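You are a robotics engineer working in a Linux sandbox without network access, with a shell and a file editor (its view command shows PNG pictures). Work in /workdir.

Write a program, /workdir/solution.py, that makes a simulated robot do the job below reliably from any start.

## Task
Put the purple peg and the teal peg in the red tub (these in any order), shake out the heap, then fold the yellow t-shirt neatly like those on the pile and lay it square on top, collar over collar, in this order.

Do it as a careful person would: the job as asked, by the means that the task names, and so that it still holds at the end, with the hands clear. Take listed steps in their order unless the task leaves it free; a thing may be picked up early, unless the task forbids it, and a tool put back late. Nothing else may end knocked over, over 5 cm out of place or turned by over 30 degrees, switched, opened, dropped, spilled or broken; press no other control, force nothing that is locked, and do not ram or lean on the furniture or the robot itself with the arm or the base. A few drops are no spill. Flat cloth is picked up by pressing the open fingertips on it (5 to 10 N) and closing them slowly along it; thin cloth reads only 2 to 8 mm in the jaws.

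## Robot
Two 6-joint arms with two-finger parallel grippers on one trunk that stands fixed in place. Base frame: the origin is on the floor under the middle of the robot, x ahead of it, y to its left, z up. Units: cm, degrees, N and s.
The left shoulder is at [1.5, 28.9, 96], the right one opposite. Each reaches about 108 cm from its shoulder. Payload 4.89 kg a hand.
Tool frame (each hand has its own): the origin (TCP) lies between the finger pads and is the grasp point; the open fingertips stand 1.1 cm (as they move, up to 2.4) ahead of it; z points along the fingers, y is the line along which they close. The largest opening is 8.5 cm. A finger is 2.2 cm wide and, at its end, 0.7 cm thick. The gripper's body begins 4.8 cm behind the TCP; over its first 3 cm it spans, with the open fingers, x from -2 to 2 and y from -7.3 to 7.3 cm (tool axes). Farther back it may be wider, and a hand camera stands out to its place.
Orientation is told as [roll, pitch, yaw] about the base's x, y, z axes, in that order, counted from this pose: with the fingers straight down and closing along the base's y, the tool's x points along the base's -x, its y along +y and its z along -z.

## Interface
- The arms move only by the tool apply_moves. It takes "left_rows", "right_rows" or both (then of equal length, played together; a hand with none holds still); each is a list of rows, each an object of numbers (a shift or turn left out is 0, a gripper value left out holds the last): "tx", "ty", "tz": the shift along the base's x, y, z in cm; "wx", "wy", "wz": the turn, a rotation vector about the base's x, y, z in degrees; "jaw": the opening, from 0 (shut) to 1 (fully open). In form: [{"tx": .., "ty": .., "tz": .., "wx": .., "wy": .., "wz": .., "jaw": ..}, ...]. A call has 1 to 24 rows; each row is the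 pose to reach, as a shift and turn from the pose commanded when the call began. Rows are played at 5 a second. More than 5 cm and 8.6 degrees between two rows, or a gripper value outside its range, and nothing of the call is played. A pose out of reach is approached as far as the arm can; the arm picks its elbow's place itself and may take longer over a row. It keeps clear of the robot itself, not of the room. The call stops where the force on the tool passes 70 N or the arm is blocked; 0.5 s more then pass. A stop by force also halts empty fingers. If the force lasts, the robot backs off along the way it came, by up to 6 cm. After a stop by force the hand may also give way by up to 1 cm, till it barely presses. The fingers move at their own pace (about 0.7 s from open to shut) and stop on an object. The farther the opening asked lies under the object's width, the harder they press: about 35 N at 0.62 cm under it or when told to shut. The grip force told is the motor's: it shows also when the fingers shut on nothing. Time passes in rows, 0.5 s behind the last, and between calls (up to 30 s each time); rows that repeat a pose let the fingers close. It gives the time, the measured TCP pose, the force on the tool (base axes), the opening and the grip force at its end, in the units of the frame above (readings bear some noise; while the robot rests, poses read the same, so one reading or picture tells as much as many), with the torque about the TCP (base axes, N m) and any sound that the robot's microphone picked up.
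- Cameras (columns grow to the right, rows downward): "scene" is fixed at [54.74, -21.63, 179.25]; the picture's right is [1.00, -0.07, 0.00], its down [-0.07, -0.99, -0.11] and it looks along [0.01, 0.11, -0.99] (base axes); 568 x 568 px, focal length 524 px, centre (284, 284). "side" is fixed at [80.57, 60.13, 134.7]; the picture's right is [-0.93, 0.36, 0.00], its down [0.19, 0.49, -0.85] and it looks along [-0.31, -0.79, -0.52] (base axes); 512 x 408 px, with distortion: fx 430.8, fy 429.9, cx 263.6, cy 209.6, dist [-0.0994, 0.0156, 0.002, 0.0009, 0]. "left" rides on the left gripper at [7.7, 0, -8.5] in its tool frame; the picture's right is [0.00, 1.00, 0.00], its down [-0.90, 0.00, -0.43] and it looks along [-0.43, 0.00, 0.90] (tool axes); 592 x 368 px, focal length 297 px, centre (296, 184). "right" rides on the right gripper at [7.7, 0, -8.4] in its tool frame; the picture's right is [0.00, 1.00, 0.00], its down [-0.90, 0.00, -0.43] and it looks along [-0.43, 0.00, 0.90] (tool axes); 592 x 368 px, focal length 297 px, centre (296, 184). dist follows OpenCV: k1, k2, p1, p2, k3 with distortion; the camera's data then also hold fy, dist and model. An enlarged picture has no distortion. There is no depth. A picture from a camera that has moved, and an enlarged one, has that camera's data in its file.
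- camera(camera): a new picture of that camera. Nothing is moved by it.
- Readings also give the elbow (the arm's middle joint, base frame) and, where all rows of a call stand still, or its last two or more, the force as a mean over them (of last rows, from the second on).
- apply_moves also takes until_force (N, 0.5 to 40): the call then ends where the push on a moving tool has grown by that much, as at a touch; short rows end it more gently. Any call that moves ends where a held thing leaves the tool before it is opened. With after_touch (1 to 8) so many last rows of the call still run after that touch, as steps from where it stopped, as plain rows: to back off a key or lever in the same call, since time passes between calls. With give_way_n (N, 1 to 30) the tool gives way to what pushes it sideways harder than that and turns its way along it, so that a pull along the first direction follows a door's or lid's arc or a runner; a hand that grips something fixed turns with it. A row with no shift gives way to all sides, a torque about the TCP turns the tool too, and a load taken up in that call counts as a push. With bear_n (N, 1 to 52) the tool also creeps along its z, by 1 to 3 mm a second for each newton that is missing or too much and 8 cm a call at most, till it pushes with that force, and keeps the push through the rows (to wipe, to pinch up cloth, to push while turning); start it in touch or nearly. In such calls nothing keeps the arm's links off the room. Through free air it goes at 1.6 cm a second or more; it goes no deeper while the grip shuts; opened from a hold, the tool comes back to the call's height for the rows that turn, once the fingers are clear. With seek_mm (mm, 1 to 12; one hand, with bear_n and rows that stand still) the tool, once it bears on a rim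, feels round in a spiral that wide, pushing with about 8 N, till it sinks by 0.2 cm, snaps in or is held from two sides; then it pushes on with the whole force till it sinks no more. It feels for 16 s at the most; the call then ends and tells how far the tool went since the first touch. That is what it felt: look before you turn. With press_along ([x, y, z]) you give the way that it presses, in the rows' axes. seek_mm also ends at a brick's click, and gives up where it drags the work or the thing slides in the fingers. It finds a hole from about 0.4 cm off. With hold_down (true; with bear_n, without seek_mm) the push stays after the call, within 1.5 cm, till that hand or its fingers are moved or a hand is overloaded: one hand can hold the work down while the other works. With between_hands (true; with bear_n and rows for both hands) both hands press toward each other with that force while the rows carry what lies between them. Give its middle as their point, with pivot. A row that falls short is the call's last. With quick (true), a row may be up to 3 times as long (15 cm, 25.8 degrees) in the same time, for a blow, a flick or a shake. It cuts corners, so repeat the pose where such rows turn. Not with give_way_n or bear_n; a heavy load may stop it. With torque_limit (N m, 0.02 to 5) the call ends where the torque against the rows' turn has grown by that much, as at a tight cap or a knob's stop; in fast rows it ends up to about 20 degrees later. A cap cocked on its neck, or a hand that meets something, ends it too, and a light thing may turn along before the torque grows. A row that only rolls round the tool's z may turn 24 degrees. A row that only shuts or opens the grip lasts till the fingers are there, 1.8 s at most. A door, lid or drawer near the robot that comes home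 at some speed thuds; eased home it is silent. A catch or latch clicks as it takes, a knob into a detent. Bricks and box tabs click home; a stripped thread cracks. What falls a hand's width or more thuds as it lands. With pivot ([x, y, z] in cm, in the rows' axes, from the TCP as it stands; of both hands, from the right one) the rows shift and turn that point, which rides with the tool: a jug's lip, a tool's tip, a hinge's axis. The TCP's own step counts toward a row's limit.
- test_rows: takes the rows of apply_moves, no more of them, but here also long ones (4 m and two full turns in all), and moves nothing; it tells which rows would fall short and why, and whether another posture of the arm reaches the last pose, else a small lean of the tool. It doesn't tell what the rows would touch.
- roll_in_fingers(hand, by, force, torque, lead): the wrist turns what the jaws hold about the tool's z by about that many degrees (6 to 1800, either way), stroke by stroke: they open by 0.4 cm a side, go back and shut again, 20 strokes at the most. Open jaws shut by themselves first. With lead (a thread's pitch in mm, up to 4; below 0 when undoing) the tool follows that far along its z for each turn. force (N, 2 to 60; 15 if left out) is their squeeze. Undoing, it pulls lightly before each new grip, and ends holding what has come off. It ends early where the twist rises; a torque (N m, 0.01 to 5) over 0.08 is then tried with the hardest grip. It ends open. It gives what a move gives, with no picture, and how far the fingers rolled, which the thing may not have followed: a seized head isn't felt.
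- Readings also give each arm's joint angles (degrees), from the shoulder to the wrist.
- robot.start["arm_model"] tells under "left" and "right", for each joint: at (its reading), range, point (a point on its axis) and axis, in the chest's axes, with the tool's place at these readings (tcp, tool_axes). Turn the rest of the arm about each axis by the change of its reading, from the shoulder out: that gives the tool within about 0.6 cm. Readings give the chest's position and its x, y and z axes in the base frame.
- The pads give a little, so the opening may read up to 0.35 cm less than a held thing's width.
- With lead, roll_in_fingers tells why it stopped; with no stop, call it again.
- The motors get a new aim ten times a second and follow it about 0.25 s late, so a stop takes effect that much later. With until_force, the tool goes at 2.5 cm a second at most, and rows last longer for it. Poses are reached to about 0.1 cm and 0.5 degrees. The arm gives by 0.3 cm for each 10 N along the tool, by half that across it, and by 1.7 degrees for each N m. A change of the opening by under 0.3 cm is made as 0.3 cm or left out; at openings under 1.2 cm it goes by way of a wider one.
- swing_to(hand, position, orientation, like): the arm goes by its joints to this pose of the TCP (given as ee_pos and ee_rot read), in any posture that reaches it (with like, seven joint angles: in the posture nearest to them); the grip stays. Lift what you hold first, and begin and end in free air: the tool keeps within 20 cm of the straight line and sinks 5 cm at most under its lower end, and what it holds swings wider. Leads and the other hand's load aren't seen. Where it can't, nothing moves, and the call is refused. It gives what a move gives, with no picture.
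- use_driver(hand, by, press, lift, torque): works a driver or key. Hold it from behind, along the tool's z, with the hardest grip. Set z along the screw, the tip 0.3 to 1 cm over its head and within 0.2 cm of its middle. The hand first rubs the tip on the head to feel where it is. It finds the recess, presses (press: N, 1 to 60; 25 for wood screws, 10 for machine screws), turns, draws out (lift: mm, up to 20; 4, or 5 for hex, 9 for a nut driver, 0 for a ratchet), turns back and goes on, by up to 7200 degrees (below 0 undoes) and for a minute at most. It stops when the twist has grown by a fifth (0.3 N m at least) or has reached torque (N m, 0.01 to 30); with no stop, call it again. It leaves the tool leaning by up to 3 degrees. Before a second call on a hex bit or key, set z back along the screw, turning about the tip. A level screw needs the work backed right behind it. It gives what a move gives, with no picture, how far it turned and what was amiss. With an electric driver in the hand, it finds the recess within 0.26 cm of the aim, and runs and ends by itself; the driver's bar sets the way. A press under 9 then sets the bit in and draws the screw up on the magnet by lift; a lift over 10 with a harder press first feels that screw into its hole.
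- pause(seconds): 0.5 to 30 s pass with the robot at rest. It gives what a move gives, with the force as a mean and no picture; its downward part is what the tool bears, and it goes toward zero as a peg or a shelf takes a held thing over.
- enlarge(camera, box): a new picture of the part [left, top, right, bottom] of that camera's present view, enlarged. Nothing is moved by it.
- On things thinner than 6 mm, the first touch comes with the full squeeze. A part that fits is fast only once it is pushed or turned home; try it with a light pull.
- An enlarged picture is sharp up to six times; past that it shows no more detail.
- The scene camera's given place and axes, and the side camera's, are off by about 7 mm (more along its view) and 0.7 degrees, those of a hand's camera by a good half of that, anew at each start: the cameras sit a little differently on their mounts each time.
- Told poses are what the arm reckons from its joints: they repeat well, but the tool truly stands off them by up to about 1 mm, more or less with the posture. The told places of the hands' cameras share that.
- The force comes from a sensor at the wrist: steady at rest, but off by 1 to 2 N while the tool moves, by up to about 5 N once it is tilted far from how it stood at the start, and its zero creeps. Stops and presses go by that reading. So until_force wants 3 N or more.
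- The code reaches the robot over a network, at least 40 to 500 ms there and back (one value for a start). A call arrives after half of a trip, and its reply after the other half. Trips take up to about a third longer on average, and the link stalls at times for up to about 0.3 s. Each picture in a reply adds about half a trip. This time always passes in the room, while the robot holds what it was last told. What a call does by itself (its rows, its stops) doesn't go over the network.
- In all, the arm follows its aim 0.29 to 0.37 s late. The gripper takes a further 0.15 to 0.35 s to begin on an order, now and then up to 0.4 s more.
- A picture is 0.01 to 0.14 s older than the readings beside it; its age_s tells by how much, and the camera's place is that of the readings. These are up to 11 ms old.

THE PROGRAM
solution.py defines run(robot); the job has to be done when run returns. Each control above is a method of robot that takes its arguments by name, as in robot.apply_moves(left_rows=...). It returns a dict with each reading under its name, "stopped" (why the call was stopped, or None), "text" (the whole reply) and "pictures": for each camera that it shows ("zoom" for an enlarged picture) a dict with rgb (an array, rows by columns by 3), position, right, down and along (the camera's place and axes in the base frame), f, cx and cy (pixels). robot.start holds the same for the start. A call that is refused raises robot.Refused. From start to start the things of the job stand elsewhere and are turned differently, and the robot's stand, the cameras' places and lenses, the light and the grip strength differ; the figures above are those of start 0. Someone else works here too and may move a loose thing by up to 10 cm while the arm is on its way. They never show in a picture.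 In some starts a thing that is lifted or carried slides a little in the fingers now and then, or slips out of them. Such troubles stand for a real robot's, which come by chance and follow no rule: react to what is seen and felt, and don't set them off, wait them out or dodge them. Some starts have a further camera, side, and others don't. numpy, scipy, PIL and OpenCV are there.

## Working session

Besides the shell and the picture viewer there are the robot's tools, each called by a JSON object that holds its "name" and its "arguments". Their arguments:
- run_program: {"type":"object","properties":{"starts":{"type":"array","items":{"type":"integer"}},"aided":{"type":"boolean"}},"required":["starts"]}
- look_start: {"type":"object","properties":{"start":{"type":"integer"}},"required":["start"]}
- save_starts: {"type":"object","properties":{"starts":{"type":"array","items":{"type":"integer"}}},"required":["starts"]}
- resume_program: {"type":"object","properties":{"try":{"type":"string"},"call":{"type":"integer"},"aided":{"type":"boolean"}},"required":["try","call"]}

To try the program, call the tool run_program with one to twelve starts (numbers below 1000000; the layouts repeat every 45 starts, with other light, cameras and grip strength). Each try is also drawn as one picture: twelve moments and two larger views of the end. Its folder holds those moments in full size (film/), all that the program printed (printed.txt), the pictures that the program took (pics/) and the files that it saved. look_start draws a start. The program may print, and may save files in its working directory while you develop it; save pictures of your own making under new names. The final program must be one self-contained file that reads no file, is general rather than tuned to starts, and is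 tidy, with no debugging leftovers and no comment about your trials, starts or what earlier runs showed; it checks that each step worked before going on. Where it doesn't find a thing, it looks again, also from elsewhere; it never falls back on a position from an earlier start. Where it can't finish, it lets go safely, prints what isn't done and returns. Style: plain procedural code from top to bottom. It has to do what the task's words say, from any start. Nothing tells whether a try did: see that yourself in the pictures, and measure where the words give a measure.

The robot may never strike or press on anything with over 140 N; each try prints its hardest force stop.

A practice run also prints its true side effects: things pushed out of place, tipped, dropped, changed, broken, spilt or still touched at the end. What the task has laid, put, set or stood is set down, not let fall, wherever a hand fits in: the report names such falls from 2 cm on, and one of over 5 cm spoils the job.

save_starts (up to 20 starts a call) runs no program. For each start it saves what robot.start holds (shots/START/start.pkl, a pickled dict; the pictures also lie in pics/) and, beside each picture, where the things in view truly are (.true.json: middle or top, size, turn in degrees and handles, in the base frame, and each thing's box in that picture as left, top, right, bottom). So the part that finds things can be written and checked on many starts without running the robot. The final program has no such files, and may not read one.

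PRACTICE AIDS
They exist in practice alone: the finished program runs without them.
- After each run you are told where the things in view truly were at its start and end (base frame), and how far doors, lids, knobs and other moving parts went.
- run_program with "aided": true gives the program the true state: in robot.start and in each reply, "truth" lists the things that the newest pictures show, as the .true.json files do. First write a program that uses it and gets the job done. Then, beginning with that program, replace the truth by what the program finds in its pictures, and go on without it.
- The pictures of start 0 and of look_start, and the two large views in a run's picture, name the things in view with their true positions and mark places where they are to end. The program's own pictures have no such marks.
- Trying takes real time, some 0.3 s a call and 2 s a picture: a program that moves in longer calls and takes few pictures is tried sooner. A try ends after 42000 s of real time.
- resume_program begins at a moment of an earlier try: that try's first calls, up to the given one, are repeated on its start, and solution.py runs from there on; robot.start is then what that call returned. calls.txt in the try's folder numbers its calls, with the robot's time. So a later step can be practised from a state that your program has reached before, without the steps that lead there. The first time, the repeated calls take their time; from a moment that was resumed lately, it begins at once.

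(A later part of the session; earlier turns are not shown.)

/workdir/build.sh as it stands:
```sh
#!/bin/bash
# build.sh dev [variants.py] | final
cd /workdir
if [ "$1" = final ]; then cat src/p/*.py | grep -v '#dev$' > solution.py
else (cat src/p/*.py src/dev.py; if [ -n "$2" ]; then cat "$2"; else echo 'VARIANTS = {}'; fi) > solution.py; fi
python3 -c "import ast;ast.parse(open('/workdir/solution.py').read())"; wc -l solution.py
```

View /workdir/pics/m.png

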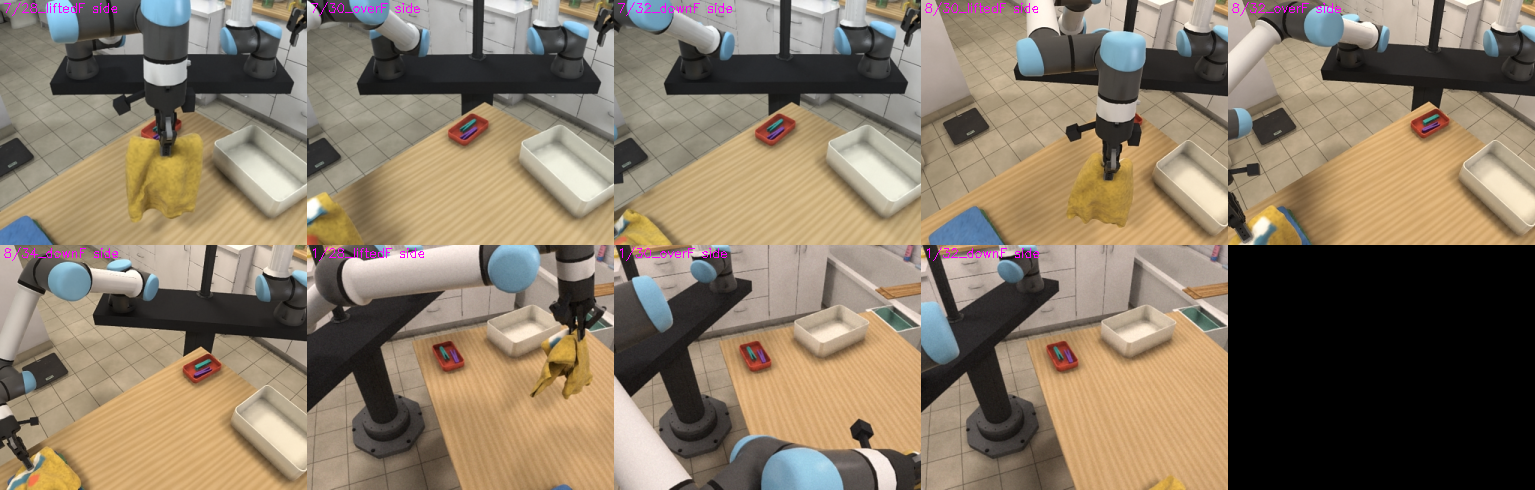

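```bash
cd /workdir; wc -l src/p/*.py src/dev.py build.sh; cat src/p/1_head.py src/p/2_arm.py
```

```text
  136 src/p/1_head.py
  221 src/p/2_arm.py
  213 src/p/3_see.py
  116 src/p/4_pegs.py
  383 src/p/5_cloth.py
   59 src/dev.py
    6 build.sh
 1134 total
"""Put two pegs in a tub, then shake out a t-shirt, fold it and lay it on a pile.

Units are cm, degrees and N, in the robot's base frame. The pose of a hand is the
vector [x, y, z, yaw, lean_x, lean_y, opening]: where its shut fingertips are, its
roll about the fingers, which way and how far the fingers lean from straight down,
and the gap between the jaws.
"""
import cv2
import numpy as np
from scipy import ndimage
from scipy.spatial.transform import Rotation

HANDS = ("left", "right")
SIDE = {"left": 1, "right": -1}
FULL_OPENING = 8.5
FINGER_LENGTH = 2.4          # from the TCP to the shut fingertips
FINGERS_DOWN = np.diag([-1.0, 1.0, -1.0])

# The arms: the foot of each, the link lengths, and how far the wrist may be from the foot.
ARM_FOOT = {"left": np.array([6.0, 42.0, 96.0]), "right": np.array([6.0, -42.0, 96.0])}
UPPER_ARM, FOREARM, WRIST_OFFSET, WRIST_LINK, TOOL_LENGTH = 42.5, 39.2, 13.4, 10.0, 26.6
MAX_STRETCH = 80.4
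MAX_ROLL = 165.0

# Balls that cover an arm. Each row: the share of the upper arm and of the forearm, then cm
# inward, along the wrist link, and along the tool's z, x and y, and last the radius.
BALLS = np.array(
    [[share, 0, 13.8, 0, 0, 0, 0, 9.5] for share in (0.5, 0.75, 1)]
    + [[1, 0, 1, 0, 0, 0, 0, 9.0]]
    + [[1, share, 1, 0, 0, 0, 0, 5.5] for share in (0.25, 0.45, 0.65, 0.85)]
    + [[1, 1, inward, 0, 0, 0, 0, 4.5] for inward in (-1, 6)]
    + [[1, 1, 13.4, link, 0, 0, 0, 5.7] for link in (-3, 1, 5)]
    + [[1, 1, 13.4, 10, along, 0, 0, 4.5] for along in (-3, 0.5, 4, 8, 12, 15.5)]
    + [[1, 1, 13.4, 10, 15.7, 7.7, 0, 3.3]]
    + [[1, 1, 13.4, 10, 18.8, 0, jaw, 2.7] for jaw in (-1, 1)])
HAND_BALLS = slice(-6, None)

# The map of the table top, indexed by x and y.
CELL = 0.25
MAP_CORNER = np.array([20.0, -85.0])
MAP = np.stack(np.meshgrid(np.arange(480), np.arange(600), indexing="ij"), -1) * CELL + MAP_CORNER

CRUISE = 15.0                # height over the table at which empty hands cross it
HELD_WIDTH = 0.08            # shut jaws that read more than this hold cloth

HEAP_OPENING = 5.5
EDGE_OPENING = 4.2
EDGE_INSET = 0.6             # how far inside a cloth's edge the jaws meet
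HEM_FOLLOW = 0.0
FOLD_FOLLOW = 0.5
SLEEVE_DROP = 28.0           # how far the shirt hangs down from its sleeves
HEM_DROP = 39.5              # and from its hem
FOLD_SLACK = 0.5
FOLD_ARCH = 0.8
FOLD_LEAN = 20.0
SLEEVE_GRIP = 25.0
SHAKES = 2
HALF_SHIFT = 0.0
SWING_REACH = 34.0
RELAYS = 0
SCOOP_LEAN = 30.0
SCOOP_PUSH = 2.0
SCOOP_OPENING = 6.5
SCOOP_DRIFT = 0.0
STACK_LEAN = 55.0

state = {}


class Mishap(Exception):
    """A step went wrong in a way that a new attempt may mend."""


class GiveUp(Exception):
    """The job cannot be finished."""


# ---------------------------------------------------------------- plane geometry

def heading(angle):
    return np.array([np.cos(np.radians(angle)), np.sin(np.radians(angle))])


def angle_of(vector):
    return np.degrees(np.arctan2(vector[1], vector[0]))


def left_of(vector):
    return np.array([-vector[1], vector[0]])


def unit(vector):
    return vector / (np.linalg.norm(vector, axis=-1, keepdims=True) + 1e-9)


def wrap(angle, period=360.0):
    return (angle + period / 2) % period - period / 2


def cells(mask):
    return MAP[mask]


def map_value(layer, points):
    index = np.rint((np.asarray(points)[..., :2] - MAP_CORNER) / CELL).astype(int)
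    return layer[np.clip(index[..., 0], 0, layer.shape[0] - 1), np.clip(index[..., 1], 0, layer.shape[1] - 1)]


def farthest(points, direction):
    """The middle of the few points that lie farthest in this direction."""
    along = points @ direction
    return points[along > along.max() - 0.35].mean(0)


def rectangle(points):
    """The smallest rectangle round the points: middle, long axis, length and width."""
    middle, (first, second), angle = cv2.minAreaRect(points.astype(np.float32))
    axis = heading(angle if first >= second else angle + 90)
    return {"middle": np.array(middle), "axis": axis, "length": max(first, second), "width": min(first, second)}


def outline(points, outward, stations):
    """How far the points reach outward at each station along the direction to its left."""
    along, across = points @ outward, points @ left_of(outward)
    return np.array([along[abs(across - station) < 0.5].max(initial=-1e3) for station in stations])


def edge_line(points, outward, one_end, other_end):
    """The straight edge on the outward side, between two points: a point of it and its normal."""
    stations = np.linspace(one_end @ left_of(outward), other_end @ left_of(outward), 17)
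    reach = outline(points, outward, stations)
    slope = np.median((reach[8:] - reach[:9]) / (stations[8:] - stations[:9]))
    offset = np.median(reach - slope * (stations - stations[8]))
    return offset * outward + stations[8] * left_of(outward), unit(outward - slope * left_of(outward))


# ---------------------------------------------------------------- the arms

def pose(place, height, yaw, lean=(0, 0), opening=0.0):
    """A pose at a height over the table."""
    return np.array([place[0], place[1], state["table"] + height, yaw, lean[0], lean[1], opening], float)


def shifted(start, by=(0, 0), up=0.0, opening=None):
    moved = start + np.array([by[0], by[1], up, 0, 0, 0, 0])
    if opening is not None:
        moved[6] = opening
    return moved


def tool_axes(poses):
    zero = np.zeros(len(poses))
    lean = Rotation.from_rotvec(np.radians(np.column_stack([poses[:, 5], -poses[:, 4], zero])))
    roll = Rotation.from_rotvec(np.radians(np.column_stack([zero, zero, poses[:, 3]])))
    return (lean * roll).as_matrix() @ FINGERS_DOWN


def finger_shortening(opening):
    """How far the fingertips draw back as the jaws open."""
    return 5.7 - np.sqrt(5.7 ** 2 - (opening / 2 - 0.5) ** 2)


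def measured_pose(hand, near_yaw):
    reply = state["reply"]
    turn = Rotation.from_euler("xyz", reply[hand + "_ee_rot"], degrees=True)
    fingers = turn.apply([0, 0, -1])
    lean = unit(fingers[:2]) * np.degrees(np.arccos(np.clip(-fingers[2], -1, 1)))
    roll = Rotation.from_rotvec(np.radians([lean[1], -lean[0], 0])).inv() * turn
    yaw = near_yaw + wrap(np.degrees(roll.as_rotvec()[2]) - near_yaw)
    tips = np.array(reply[hand + "_ee_pos"]) + FINGER_LENGTH * fingers
    return np.array([*tips, yaw, *lean, min(reply[hand + "_width"], FULL_OPENING)])


def arm_balls(hand, poses):
    """For each pose: the middles of the balls that cover the arm, and by how many cm it is
    out of reach or too near the table and the things on it."""
    axes = tool_axes(poses)
    fingers = axes[:, :, 2]
    flange = poses[:, :3] - TOOL_LENGTH * fingers - ARM_FOOT[hand]
    distance = np.maximum(np.hypot(flange[:, 0], flange[:, 1]), WRIST_OFFSET)
    bearing = np.arctan2(flange[:, 1], flange[:, 0]) + SIDE[hand] * np.arcsin(WRIST_OFFSET / distance)
    normal = np.column_stack([-np.sin(bearing), np.cos(bearing), 0 * bearing])
    inward = -SIDE[hand] * normal
    link = unit(np.cross(fingers, normal))
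    wrist = flange - WRIST_LINK * link - WRIST_OFFSET * inward
    stretch = np.linalg.norm(wrist, axis=1, keepdims=True)
    along = (UPPER_ARM ** 2 - FOREARM ** 2 + stretch ** 2) / (2 * stretch)
    elbow = unit(wrist) * along + np.cross(unit(wrist), normal) * np.sqrt(np.maximum(UPPER_ARM ** 2 - along ** 2, 0))
    knuckle = axes[:, :, 1] * (2.0 + 0.32 * poses[:, 6:])
    parts = np.stack([elbow, wrist - elbow, inward, link, fingers, axes[:, :, 0], knuckle], 1)
    balls = ARM_FOOT[hand] + BALLS[:, :7] @ parts

    roll = np.arctan2((axes[:, :, 1] * link).sum(1), (axes[:, :, 1] * np.cross(link, fingers)).sum(1))
    strain = np.maximum(stretch[:, 0] - MAX_STRETCH, 0) * 3 + np.maximum(np.degrees(abs(roll)) - MAX_ROLL, 0)
    over_table = balls[:, HAND_BALLS, 2] - state["table"]
    gap = over_table
    for height, distances in state["obstacles"]:
        gap = np.minimum(gap, np.hypot(map_value(distances, balls[:, HAND_BALLS]), np.maximum(over_table - height, 0)))
    return balls, strain + np.maximum(BALLS[HAND_BALLS, 7] + 0.6 - gap, 0).max(1)


def overlap(balls, other_balls):
    """By how many cm the two arms come too near each other."""
    gaps = np.linalg.norm(balls[:, :, None] - other_balls[:, None], axis=-1) - BALLS[:, 7, None] - BALLS[:, 7]
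    return np.maximum(-gaps.min((1, 2)), 0)


def choose(options):
    """From each hand's (poses, costs), the cheapest poses that are in reach and clear."""
    wanted = list(options)
    options = {hand: options.get(hand, (state[hand][None], np.zeros(1))) for hand in HANDS}
    balls, costs, strains, best = {}, {}, {}, {}
    for hand, (poses, cost) in options.items():
        balls[hand], strains[hand] = arm_balls(hand, poses)
        costs[hand] = cost + 40 * strains[hand]
        best[hand] = costs[hand].argmin()
    for weight in (0.3, 1, 4, 30):
        if not overlap(*[balls[hand][best[hand]][None] for hand in HANDS])[0]:
            break
        for hand, other in (HANDS, HANDS[::-1]):
            few = np.argsort(costs[hand])[:250]
            best[hand] = few[(costs[hand][few] + weight * overlap(balls[hand][few], balls[other][best[other]][None])).argmin()]
    tight(options, balls, strains, best)  #dev
    return {hand: options[hand][0][best[hand]] for hand in wanted}


def leaning(wish, before=None):
    """Options for choose: the wished pose with any lean, the nearer the wish and the pose before the cheaper."""
    steps = np.arange(-70, 71, 5.0)
    poses = np.tile(wish, (len(steps) ** 2, 1))
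    poses[:, 4:6] += np.stack(np.meshgrid(steps, steps), -1).reshape(-1, 2)
    poses = poses[np.hypot(poses[:, 4], poses[:, 5]) <= 75]
    cost = ((poses[:, 4:6] - wish[4:6]) ** 2).sum(1) / 400
    if before is not None:
        cost += ((poses[:, 4:6] - before[4:6]) ** 2).sum(1) / 600
    return poses, cost


def pitched(place, yaws, opening):
    """Options for choose: poses with both fingertips on the table, the more upright the cheaper."""
    poses = np.array([pose(place + 0.6 * np.sin(np.radians(2 * pitch)) * heading(yaw), 1.1 * abs(np.sin(np.radians(pitch))),
                           yaw, pitch * heading(yaw), opening) for yaw in yaws for pitch in range(-44, 61, 4)])
    return poses, (poses[:, 4:6] ** 2).sum(1) / 400 + (wrap(poses[:, 3] - yaws[0], 180) / 15) ** 2


def with_leans(wishes):
    """A run of wished poses, each given the lean that keeps it in reach and clear."""
    goals, before = [], state
    for wish in wishes:
        before = choose({hand: leaning(wish[hand], before.get(hand)) for hand in wish})
        goals.append(before)
    return goals


def tcp_and_turn(poses):
    axes = tool_axes(poses)
    return poses[:, :3] - FINGER_LENGTH * axes[:, :, 2], Rotation.from_matrix(axes)


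def rows_through(goals, pace=4.5):
    """Each hand's poses, one for each row, on straight legs through the goals."""
    now = {hand: state[hand] for hand in HANDS if any(hand in goal for goal in goals)}
    rows = {hand: [] for hand in now}
    for goal in goals:
        count = 1
        for hand in goal:
            places, turns = tcp_and_turn(np.linspace(now[hand], goal[hand], 9))
            step = np.linalg.norm(np.diff(places, axis=0), axis=1).max() / pace
            turn = np.degrees((turns[1:] * turns[:-1].inv()).magnitude()).max() / 8.2
            count = max(count, int(np.ceil(8 * max(step, turn))))
        for hand in now:
            leg = np.linspace(now[hand], goal.get(hand, now[hand]), count + 1)[1:]
            leg[:, 6] = leg[-1, 6]
            rows[hand] += list(leg)
            now[hand] = leg[-1]
    return {hand: np.array(poses) for hand, poses in rows.items()}


def play(rows, **options):
    """Plays the rows. Returns why they ended early, or None."""
    for first in range(0, len(next(iter(rows.values()))), 24):
        arguments = {}
        for hand in rows:
            poses = np.vstack([state[hand], rows[hand][first:first + 24]])
            places, turns = tcp_and_turn(poses)
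            steps = np.hstack([places[1:] - places[0], np.degrees((turns[1:] * turns[0].inv()).as_rotvec())])
            arguments[hand + "_rows"] = [dict(zip(("tx", "ty", "tz", "wx", "wy", "wz"), step)) for step in steps.tolist()]
            for row, was, opening in zip(arguments[hand + "_rows"], poses[:, 6], poses[1:, 6]):
                if opening != was:
                    row["jaw"] = float(opening / FULL_OPENING)
            state[hand] = poses[-1]
        reply = state["reply"] = state["robot"].apply_moves(**arguments, **options)
        brief(reply, len(poses) - 1, options)  #dev
        reached = {hand: measured_pose(hand, state[hand][3]) for hand in rows}
        trouble = reply["stopped"]
        if not trouble and any(np.linalg.norm(reached[hand][:3] - state[hand][:3]) > 1.5 for hand in rows):
            trouble = "a hand fell short of its goal"
        if trouble:
            for hand in rows:
                gripping = state[hand][6] < 1.4 and reached[hand][6] < 2.4
                state[hand] = shifted(reached[hand], opening=state[hand][6] if gripping else None)
            return trouble
    return None


def move(*goals, pace=4.5):
    trouble = play(rows_through(goals, pace))
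    if trouble:
        raise Mishap(trouble)


def tightness(rows):
    """The worst want of reach or room along the rows, in cm."""
    shapes = [arm_balls(hand, rows.get(hand, state[hand][None])) for hand in HANDS]
    return (overlap(shapes[0][0], shapes[1][0]) + shapes[0][1] + shapes[1][1]).max()


def parked(hand):
    return np.array([52, 36 * SIDE[hand], state["table"] + 38, 0, 0, 0, state[hand][6]])


def raised(poses):
    """The poses lifted to the height at which hands cross the table."""
    return choose({hand: leaning(shifted(low, up=max(state["table"] + CRUISE - low[2], 0))) for hand, low in poses.items()})


def travel(goal):
    """Takes hands up, across the table and down to the goal, by a way that keeps the arms apart."""
    start, above = raised({hand: state[hand] for hand in goal}), raised(goal)
    ways = [[above]]
    for hand in goal:
        ways += [[{hand: above[hand]}, above], [{**above, hand: parked(hand)}, above]]
    ways.append([{hand: parked(hand) for hand in goal}, above])
    ways = [distinct([start, *way, goal]) for way in ways]
    if ways[0]:
        move(*min(ways, key=lambda way: round(tightness(rows_through(way)), 1) + 0.01 * len(way)))


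def distinct(goals):
    """The goals without those that change nothing."""
    now, kept = {hand: state[hand] for hand in HANDS}, []
    for goal in goals:
        if any(abs(goal[hand] - now[hand]).max() > 0.01 for hand in goal):
            kept.append(goal)
            now.update(goal)
    return kept


def holds(hand):
    return state[hand][6] < 1.4 and state["reply"][hand + "_width"] > HELD_WIDTH


def check_grip(hands):
    if not all(holds(hand) for hand in hands):
        raise Mishap("the cloth is not in the fingers")
```

```bash
cd /workdir; cat src/p/3_see.py src/p/4_pegs.py
```

```text
# ---------------------------------------------------------------- seeing

def tints(rgb):
    """Redness, yellowness and brightness of each pixel, as logarithms relative to the table's wood."""
    level = np.log(cv2.GaussianBlur(rgb.astype(np.float32), (0, 0), 0.7) + 6)
    tint = np.dstack([level[..., 0] - level[..., 1], level[..., 1] - level[..., 2], level[..., 1]])
    wood = (abs(tint[..., 0] - 0.2) < 0.15) & (abs(tint[..., 1] - 0.35) < 0.16) & (tint[..., 2] > 4.6)
    return tint - (np.median(tint[wood], 0) if wood.mean() > 0.01 else np.float32([0.17, 0.32, 5.15]))


def coloured(tint, colour):
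    red, yellow, bright = np.moveaxis(tint, -1, 0)
    if colour == "wood":
        return (abs(red) < 0.16) & (yellow > -0.115) & (yellow < 0.25) & (bright > -0.9)
    if colour == "yellow":
        return (abs(red) < 0.25) & (yellow >= 0.25) & (bright > -1.8)
    if colour == "red":
        return (red > 0.36) & (yellow > -0.4) & (bright > -2.2)
    if colour == "purple":
        return (red > 0.0) & (yellow < -0.62) & (bright > -1.8)
    if colour == "teal":
        return (red < -0.68) & (yellow > -0.48) & (bright > -1.0)
    if colour == "blue":
        return (red < -0.28) & (yellow < -0.42) & (bright > -1.3)
    return (abs(red) < 0.3) & (yellow < -0.15) & (bright > -0.3)


def photograph(hand):
    """A picture from a hand's camera, with its tints. The part that the fingers may hide is blanked."""
    picture = dict(state["robot"].camera(camera=hand)["pictures"][hand])
    keep(hand, picture)  #dev
    picture["tint"] = tints(picture["rgb"])
    rows, columns = np.indices(picture["rgb"].shape[:2])
    between_fingers = (state["reply"][hand + "_width"] / 2 - 1.0) / 10.8
    low = (rows - picture["cy"]) / picture["f"] > 0.13
    picture["tint"][low & (abs(columns - picture["cx"]) / picture["f"] > between_fingers)] = np.nan
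    return picture


def from_above(picture, height, every=1):
    """The picture's tints on the map, for things at this height over the table. Unseen cells are NaN."""
    places = MAP[::every, ::every]
    rays = np.dstack([places, np.full(places.shape[:2], state["table"] + height)]) - picture["position"]
    right, down, depth = np.moveaxis(rays @ np.column_stack([picture[axis] for axis in ("right", "down", "along")]), -1, 0)
    scale = picture["f"] / np.maximum(depth, 1e-3)
    columns, rows = np.clip(picture["cx"] + right * scale, -9, 9999), np.clip(picture["cy"] + down * scale, -9, 9999)
    return cv2.remap(picture["tint"], columns.astype(np.float32), rows.astype(np.float32), cv2.INTER_LINEAR,
                     borderValue=(np.nan,) * 3)


def blurred(layer, radius):
    return cv2.GaussianBlur(layer.astype(np.float32), (0, 0), radius / CELL)


def agreed(views, colour, share=0.5):
    """The cells that have the colour in this share of the views that show them."""
    votes = blurred(sum(coloured(view, colour) for view in views), 0.35)
    return votes > share * blurred(sum(np.isfinite(view[..., 0]) for view in views), 0.35) + 1e-3


def distance_from(mask):
    return cv2.distanceTransform((~mask).astype(np.uint8), cv2.DIST_L2, 5) * CELL


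def patches(mask, least_area):
    """The mask's connected patches with their holes filled, largest first."""
    contours = cv2.findContours(mask.astype(np.uint8), cv2.RETR_EXTERNAL, cv2.CHAIN_APPROX_SIMPLE)[0]
    contours = [contour for contour in contours if cv2.contourArea(contour) * CELL ** 2 >= least_area]
    return [cv2.drawContours(np.zeros(mask.shape, np.uint8), [contour], 0, 1, -1) > 0
            for contour in sorted(contours, key=cv2.contourArea, reverse=True)]


def hull(mask):
    corners = cv2.convexHull(cv2.findNonZero(mask.astype(np.uint8)))
    return cv2.fillConvexPoly(np.zeros(mask.shape, np.uint8), corners, 1) > 0


def viewpoints(place, height, direction, slant=25):
    """Options for choose: poses whose camera, at this height, looks at the place along a direction."""
    poses = []
    slants = np.arange(slant, 56, 3.0)
    for each in slants:
        view = pose(place - height * np.tan(np.radians(each)) * heading(direction), height, direction,
                    (each - 16) * heading(direction), FULL_OPENING)
        view[:3] -= tool_axes(view[None])[0] @ [7.7, 0, -8.5 - FINGER_LENGTH]
        poses.append(view)
    return np.array(poses), (slants - slant) / 10


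def look(place, height=58):
    """Pictures of the place from both hands."""
    travel(choose({hand: viewpoints(place, height, -33 * SIDE[hand]) for hand in HANDS}))
    return [photograph(hand) for hand in HANDS]


def map_table(pictures):
    """Notes the table top, the room that is free for cloth, and the things that the hands must clear."""
    views = [from_above(picture, 0) for picture in pictures]
    free = np.any([blurred(coloured(view, "wood") | coloured(view, "yellow"), 0.6) > 0.5 for view in views], 0)
    for shirt in patches(agreed(views, "yellow", 0.3), 60):
        free |= hull(shirt) & (distance_from(shirt) < 3)
    largest = patches(free, 500)
    if not largest:
        raise Mishap("the table is not in view")
    state["top"] = hull(largest[0])
    state["room"] = distance_from(~free) - distance_from(free)
    seen = np.any([np.isfinite(view[..., 0]) for view in views], 0)
    things = ~free & seen & (distance_from(~state["top"]) > 1.5)
    low = distance_from(agreed(views, "red", 0.3)) < 2.5
    middling = distance_from(agreed(views, "blue", 0.3)) < 6
    state["obstacles"] = []
    for height, part in ((3.2, things & low), (4.5, things & middling), (9.0, things & ~low & ~middling)):
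        found = patches(part, 40)
        if found:
            state["obstacles"].append((height, distance_from(np.any(found, 0)) - (1.5 if height > 5 else 0)))


def survey():
    """Finds the table, its height by sight and then by touch, and returns the middle of the work."""
    state["table"] = min(state[hand][2] for hand in HANDS) - 28
    travel({hand: np.array([52, 20 * SIDE[hand] - 4, 128, -15 * SIDE[hand], 6, -2 * SIDE[hand], FULL_OPENING])
            for hand in HANDS})
    pictures = [photograph(hand) for hand in HANDS]
    heights, mismatch = np.arange(-22, 22, 0.5), []
    for height in heights:
        first, second = [from_above(picture, height, 3) for picture in pictures]
        both = np.isfinite(first[..., 0] + second[..., 0])
        differ = sum(coloured(first, colour) != coloured(second, colour) for colour in ("wood", "red", "purple", "teal"))
        mismatch.append(differ[both].mean() if both.any() else 9)
    state["table"] += heights[ndimage.gaussian_filter1d(np.array(mismatch), 1.5).argmin()]
    note("table by sight", state["table"])  #dev
    map_table(pictures)

    bare = np.all([~coloured(from_above(picture, 0), "yellow") for picture in pictures], 0) & (state["room"] > 0)
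    ease = np.minimum(distance_from(~bare), 8) - 0.05 * np.linalg.norm(MAP - [65, -10], axis=-1)
    spot = MAP.reshape(-1, 2)[ease.argmax()]
    travel({"left": parked("left"), "right": pose(spot, 4, 0)})
    touched = play(rows_through([{"right": pose(spot, -5, 0)}], 2.0), until_force=4)
    if not touched:
        raise GiveUp("the table was not felt where it was seen")
    state["table"] = state["right"][2]
    note("table by touch", state["table"], spot)  #dev
    map_table(pictures)
    return pictures


def find_shirt(pictures, height, share=0.5):
    """The shirt's cells on the map and the views that they were taken from."""
    views = [from_above(picture, height) for picture in pictures]
    yellow = agreed(views, "yellow", share)
    yellow = distance_from(distance_from(yellow) > 0.8) > 0.8
    found = patches(yellow, 60)
    if not found:
        raise Mishap("the shirt is not in view")
    state["shirt"] = cells(found[0]).mean(0)
    return found[0], views


def print_area(shirt, views, colours):
    """How many square cm of the shirt show these colours of its print."""
    inside = distance_from(~hull(shirt)) > 0.8
    return sum((agreed(views, colour, 0.4) & inside).sum() for colour in colours) * CELL ** 2


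def pile_pictures(place):
    pictures = []
    for direction in (-42, 42):
        direction += angle_of(place - ARM_FOOT["right"][:2])
        travel({"left": parked("left"), **choose({"right": viewpoints(place, 40, direction)})})
        pictures.append(photograph("right"))
    return pictures


def stacked_rectangle(pictures, colour):
    """The rectangle of a folded shirt of this colour, with the height at which the pictures agree on it."""
    heights = np.arange(0.5, 9, 0.5)
    likeness = []
    for height in heights:
        first, second = [coloured(from_above(picture, height, 2), colour) & state["top"][::2, ::2] for picture in pictures]
        likeness.append((first & second).sum() / max((first | second).sum(), 1))
    weights = np.maximum(np.array(likeness) - max(likeness) + 0.02, 0)
    height = weights @ heights / weights.sum()
    views = [from_above(picture, height + offset) for picture in pictures for offset in (-0.5, 0.5)]
    found = patches(agreed(views, colour, 0.8) & (distance_from(state["top"]) < 5), 150)
    if not found:
        raise Mishap("no folded shirt is in view at the pile")
    return {**rectangle(cells(found[0])), "height": height + 1.0, "cells": cells(found[0])}


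def collar_end(pictures, folded):
    """The direction, along a folded shirt, of the end at which its collar shows."""
    brightness = np.nanmean([from_above(picture, folded["height"] - 0.3)[..., 2] for picture in pictures] + [MAP[..., 0] * 0], 0)
    detail = abs(blurred(brightness, 0.25) - blurred(brightness, 0.8))
    along = (MAP - folded["middle"]) @ folded["axis"]
    central = abs((MAP - folded["middle"]) @ left_of(folded["axis"])) < 5.5
    ahead, behind = [detail[central & (abs(end * along - folded["length"] / 2 + 4.7) < 2.3)].mean() for end in (1, -1)]
    note("collar detail", round(ahead, 4), round(behind, 4))  #dev
    return folded["axis"] * (1 if ahead > behind else -1)


def measure_pile():
    """Looks at the pile from two sides and notes its rectangle, with the axis toward the collar."""
    for _ in range(3):
        pictures = pile_pictures(state["pile"]["middle"])
        pile = stacked_rectangle(pictures, "blue")
        pile["axis"] = collar_end(pictures, pile)
        moved = np.linalg.norm(pile["middle"] - state["pile"]["middle"])
        state["pile"] = pile
        note("pile", pile["middle"], angle_of(pile["axis"]), pile["length"], pile["width"], pile["height"]); snap("pile")  #dev
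        if moved < 5:
            return


# ---------------------------------------------------------------- the pegs

def find_thing(pictures, colour, height, lengths, widths):
    """The rectangle of a thing of this colour and size on the table, or None."""
    for picture in pictures:
        view = from_above(picture, height)
        mask = coloured(view, colour) & (distance_from(state["top"]) < 2)
        for shirt in patches(coloured(view, "yellow"), 60):
            mask &= ~hull(shirt)
        for patch in patches(distance_from(distance_from(mask) > 0.5) > 0.5, 3):
            thing = rectangle(cells(patch))
            whole = np.isfinite(view[distance_from(patch) < 0.8]).all()
            if whole and lengths[0] < thing["length"] < lengths[1] and widths[0] < thing["width"] < widths[1]:
                return thing
    return None


def find_peg(pictures, colour):
    return find_thing(pictures, colour, 1.0, (6, 11.5), (0.8, 4.5))


def find_tub(pictures):
    return find_thing(pictures, "red", 2.6, (12, 19), (6.5, 13))


def search(finder, pictures, name):
    """What the finder makes of the pictures; failing that, of new ones from all over the table."""
    thing = finder(pictures)
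    top = cells(state["top"])
    near = top[np.linalg.norm(top, axis=1) < 105].mean(0)
    for offset in ((0, 0), (-15, 0), (0, -22), (0, 22), (12, -10)):
        if thing is not None:
            break
        thing = finder(look(near + offset, 52))
    if thing is None:
        raise GiveUp("the %s was not found" % name)
    return thing


def in_tub(peg, tub):
    offset = peg["middle"] - tub["middle"]
    return (abs(offset @ tub["axis"]) < tub["length"] / 2 - 2.5
            and abs(offset @ left_of(tub["axis"])) < tub["width"] / 2 - 0.8)


def nearer_hand(place):
    return min(HANDS, key=lambda hand: np.linalg.norm(place - ARM_FOOT[hand][:2]))


def home_in(hand, thing, finder, height, opening):
    """Hovers over a thing and looks again until it is found right below the hand."""
    other = HANDS[1 - HANDS.index(hand)]
    for _ in range(4):
        wish = pose(thing["middle"], height, wrap(angle_of(thing["axis"]), 180), opening=opening)
        travel({other: parked(other), **choose({hand: leaning(wish)})})
        seen = finder([photograph(hand)])
        if seen is None:
            travel(choose({hand: leaning(pose(thing["middle"] - [8, 0], 32, 0, opening=opening))}))
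            seen = finder([photograph(hand)])
            if seen is None:
                break
        elif np.linalg.norm(seen["middle"] - thing["middle"]) < 2.5:
            return seen
        thing = seen
    raise Mishap("a thing is no longer where it was seen")


def put_peg_in_tub(colour, peg, tub, corner):
    hand = nearer_hand(peg["middle"])
    peg = home_in(hand, peg, lambda pictures: find_peg(pictures, colour), 9, 5.5)
    note(colour, peg); snap("peg")  #dev
    yaw = state[hand][3] + wrap(angle_of(peg["axis"]) - state[hand][3], 180)
    grasp = shifted(choose({hand: pitched(peg["middle"], [yaw], 5.5)})[hand], up=0.3)
    move({hand: shifted(grasp, up=2.5)})
    if play(rows_through([{hand: grasp}], 1.0), until_force=8):
        raise Mishap("the fingers came down on something")
    move({hand: shifted(grasp, opening=1.3)})
    move({hand: shifted(state[hand], up=8)})
    if not 1.4 < state["reply"][hand + "_width"] < 2.4:
        raise Mishap("the peg is not in the fingers")

    tub = home_in(hand, tub, find_tub, 19, 1.3)
    note("tub", tub); snap("tub")  #dev
    axis = tub["axis"] * np.sign(tub["axis"] @ heading(state[hand][3]))
    spot = tub["middle"] + corner * (1.5 * left_of(axis) + 1.8 * axis)
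    over = pose(spot, 4.5, state[hand][3] + wrap(angle_of(axis) - state[hand][3]), opening=1.3)
    move({hand: over})
    play(rows_through([{hand: shifted(over, up=-3.8)}], 1.0), until_force=5)
    if state[hand][2] - state["table"] > 3.0:
        raise Mishap("the peg does not go into the tub")
    move({hand: shifted(state[hand], opening=2.6)})
    move({hand: shifted(over, up=14.5, opening=2.6)})
    return [photograph(hand)]


def put_pegs_in_tub(pictures):
    tub = search(find_tub, pictures, "red tub")
    pegs = {colour: search(lambda new: find_peg(new, colour), pictures, colour + " peg") for colour in ("purple", "teal")}
    for _ in range(6):
        outside = [colour for colour in pegs if not in_tub(pegs[colour], tub)]
        if not outside:
            return
        for colour in outside:
            try:
                put_peg_in_tub(colour, pegs[colour], tub, 1 if colour == "purple" else -1)
            except Mishap as mishap:
                note("MISHAP", mishap)  #dev
                let_go()
                break
        pictures = look(np.mean([tub["middle"]] * 2 + [peg["middle"] for peg in pegs.values()], 0), 52)
        tub = search(find_tub, pictures, "red tub")
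        pegs = {colour: search(lambda new: find_peg(new, colour), pictures, colour + " peg") for colour in pegs}
        note("pegs", [in_tub(peg, tub) for peg in pegs.values()]); snap("pegs")  #dev
    raise GiveUp("a peg would not go into the tub")
```

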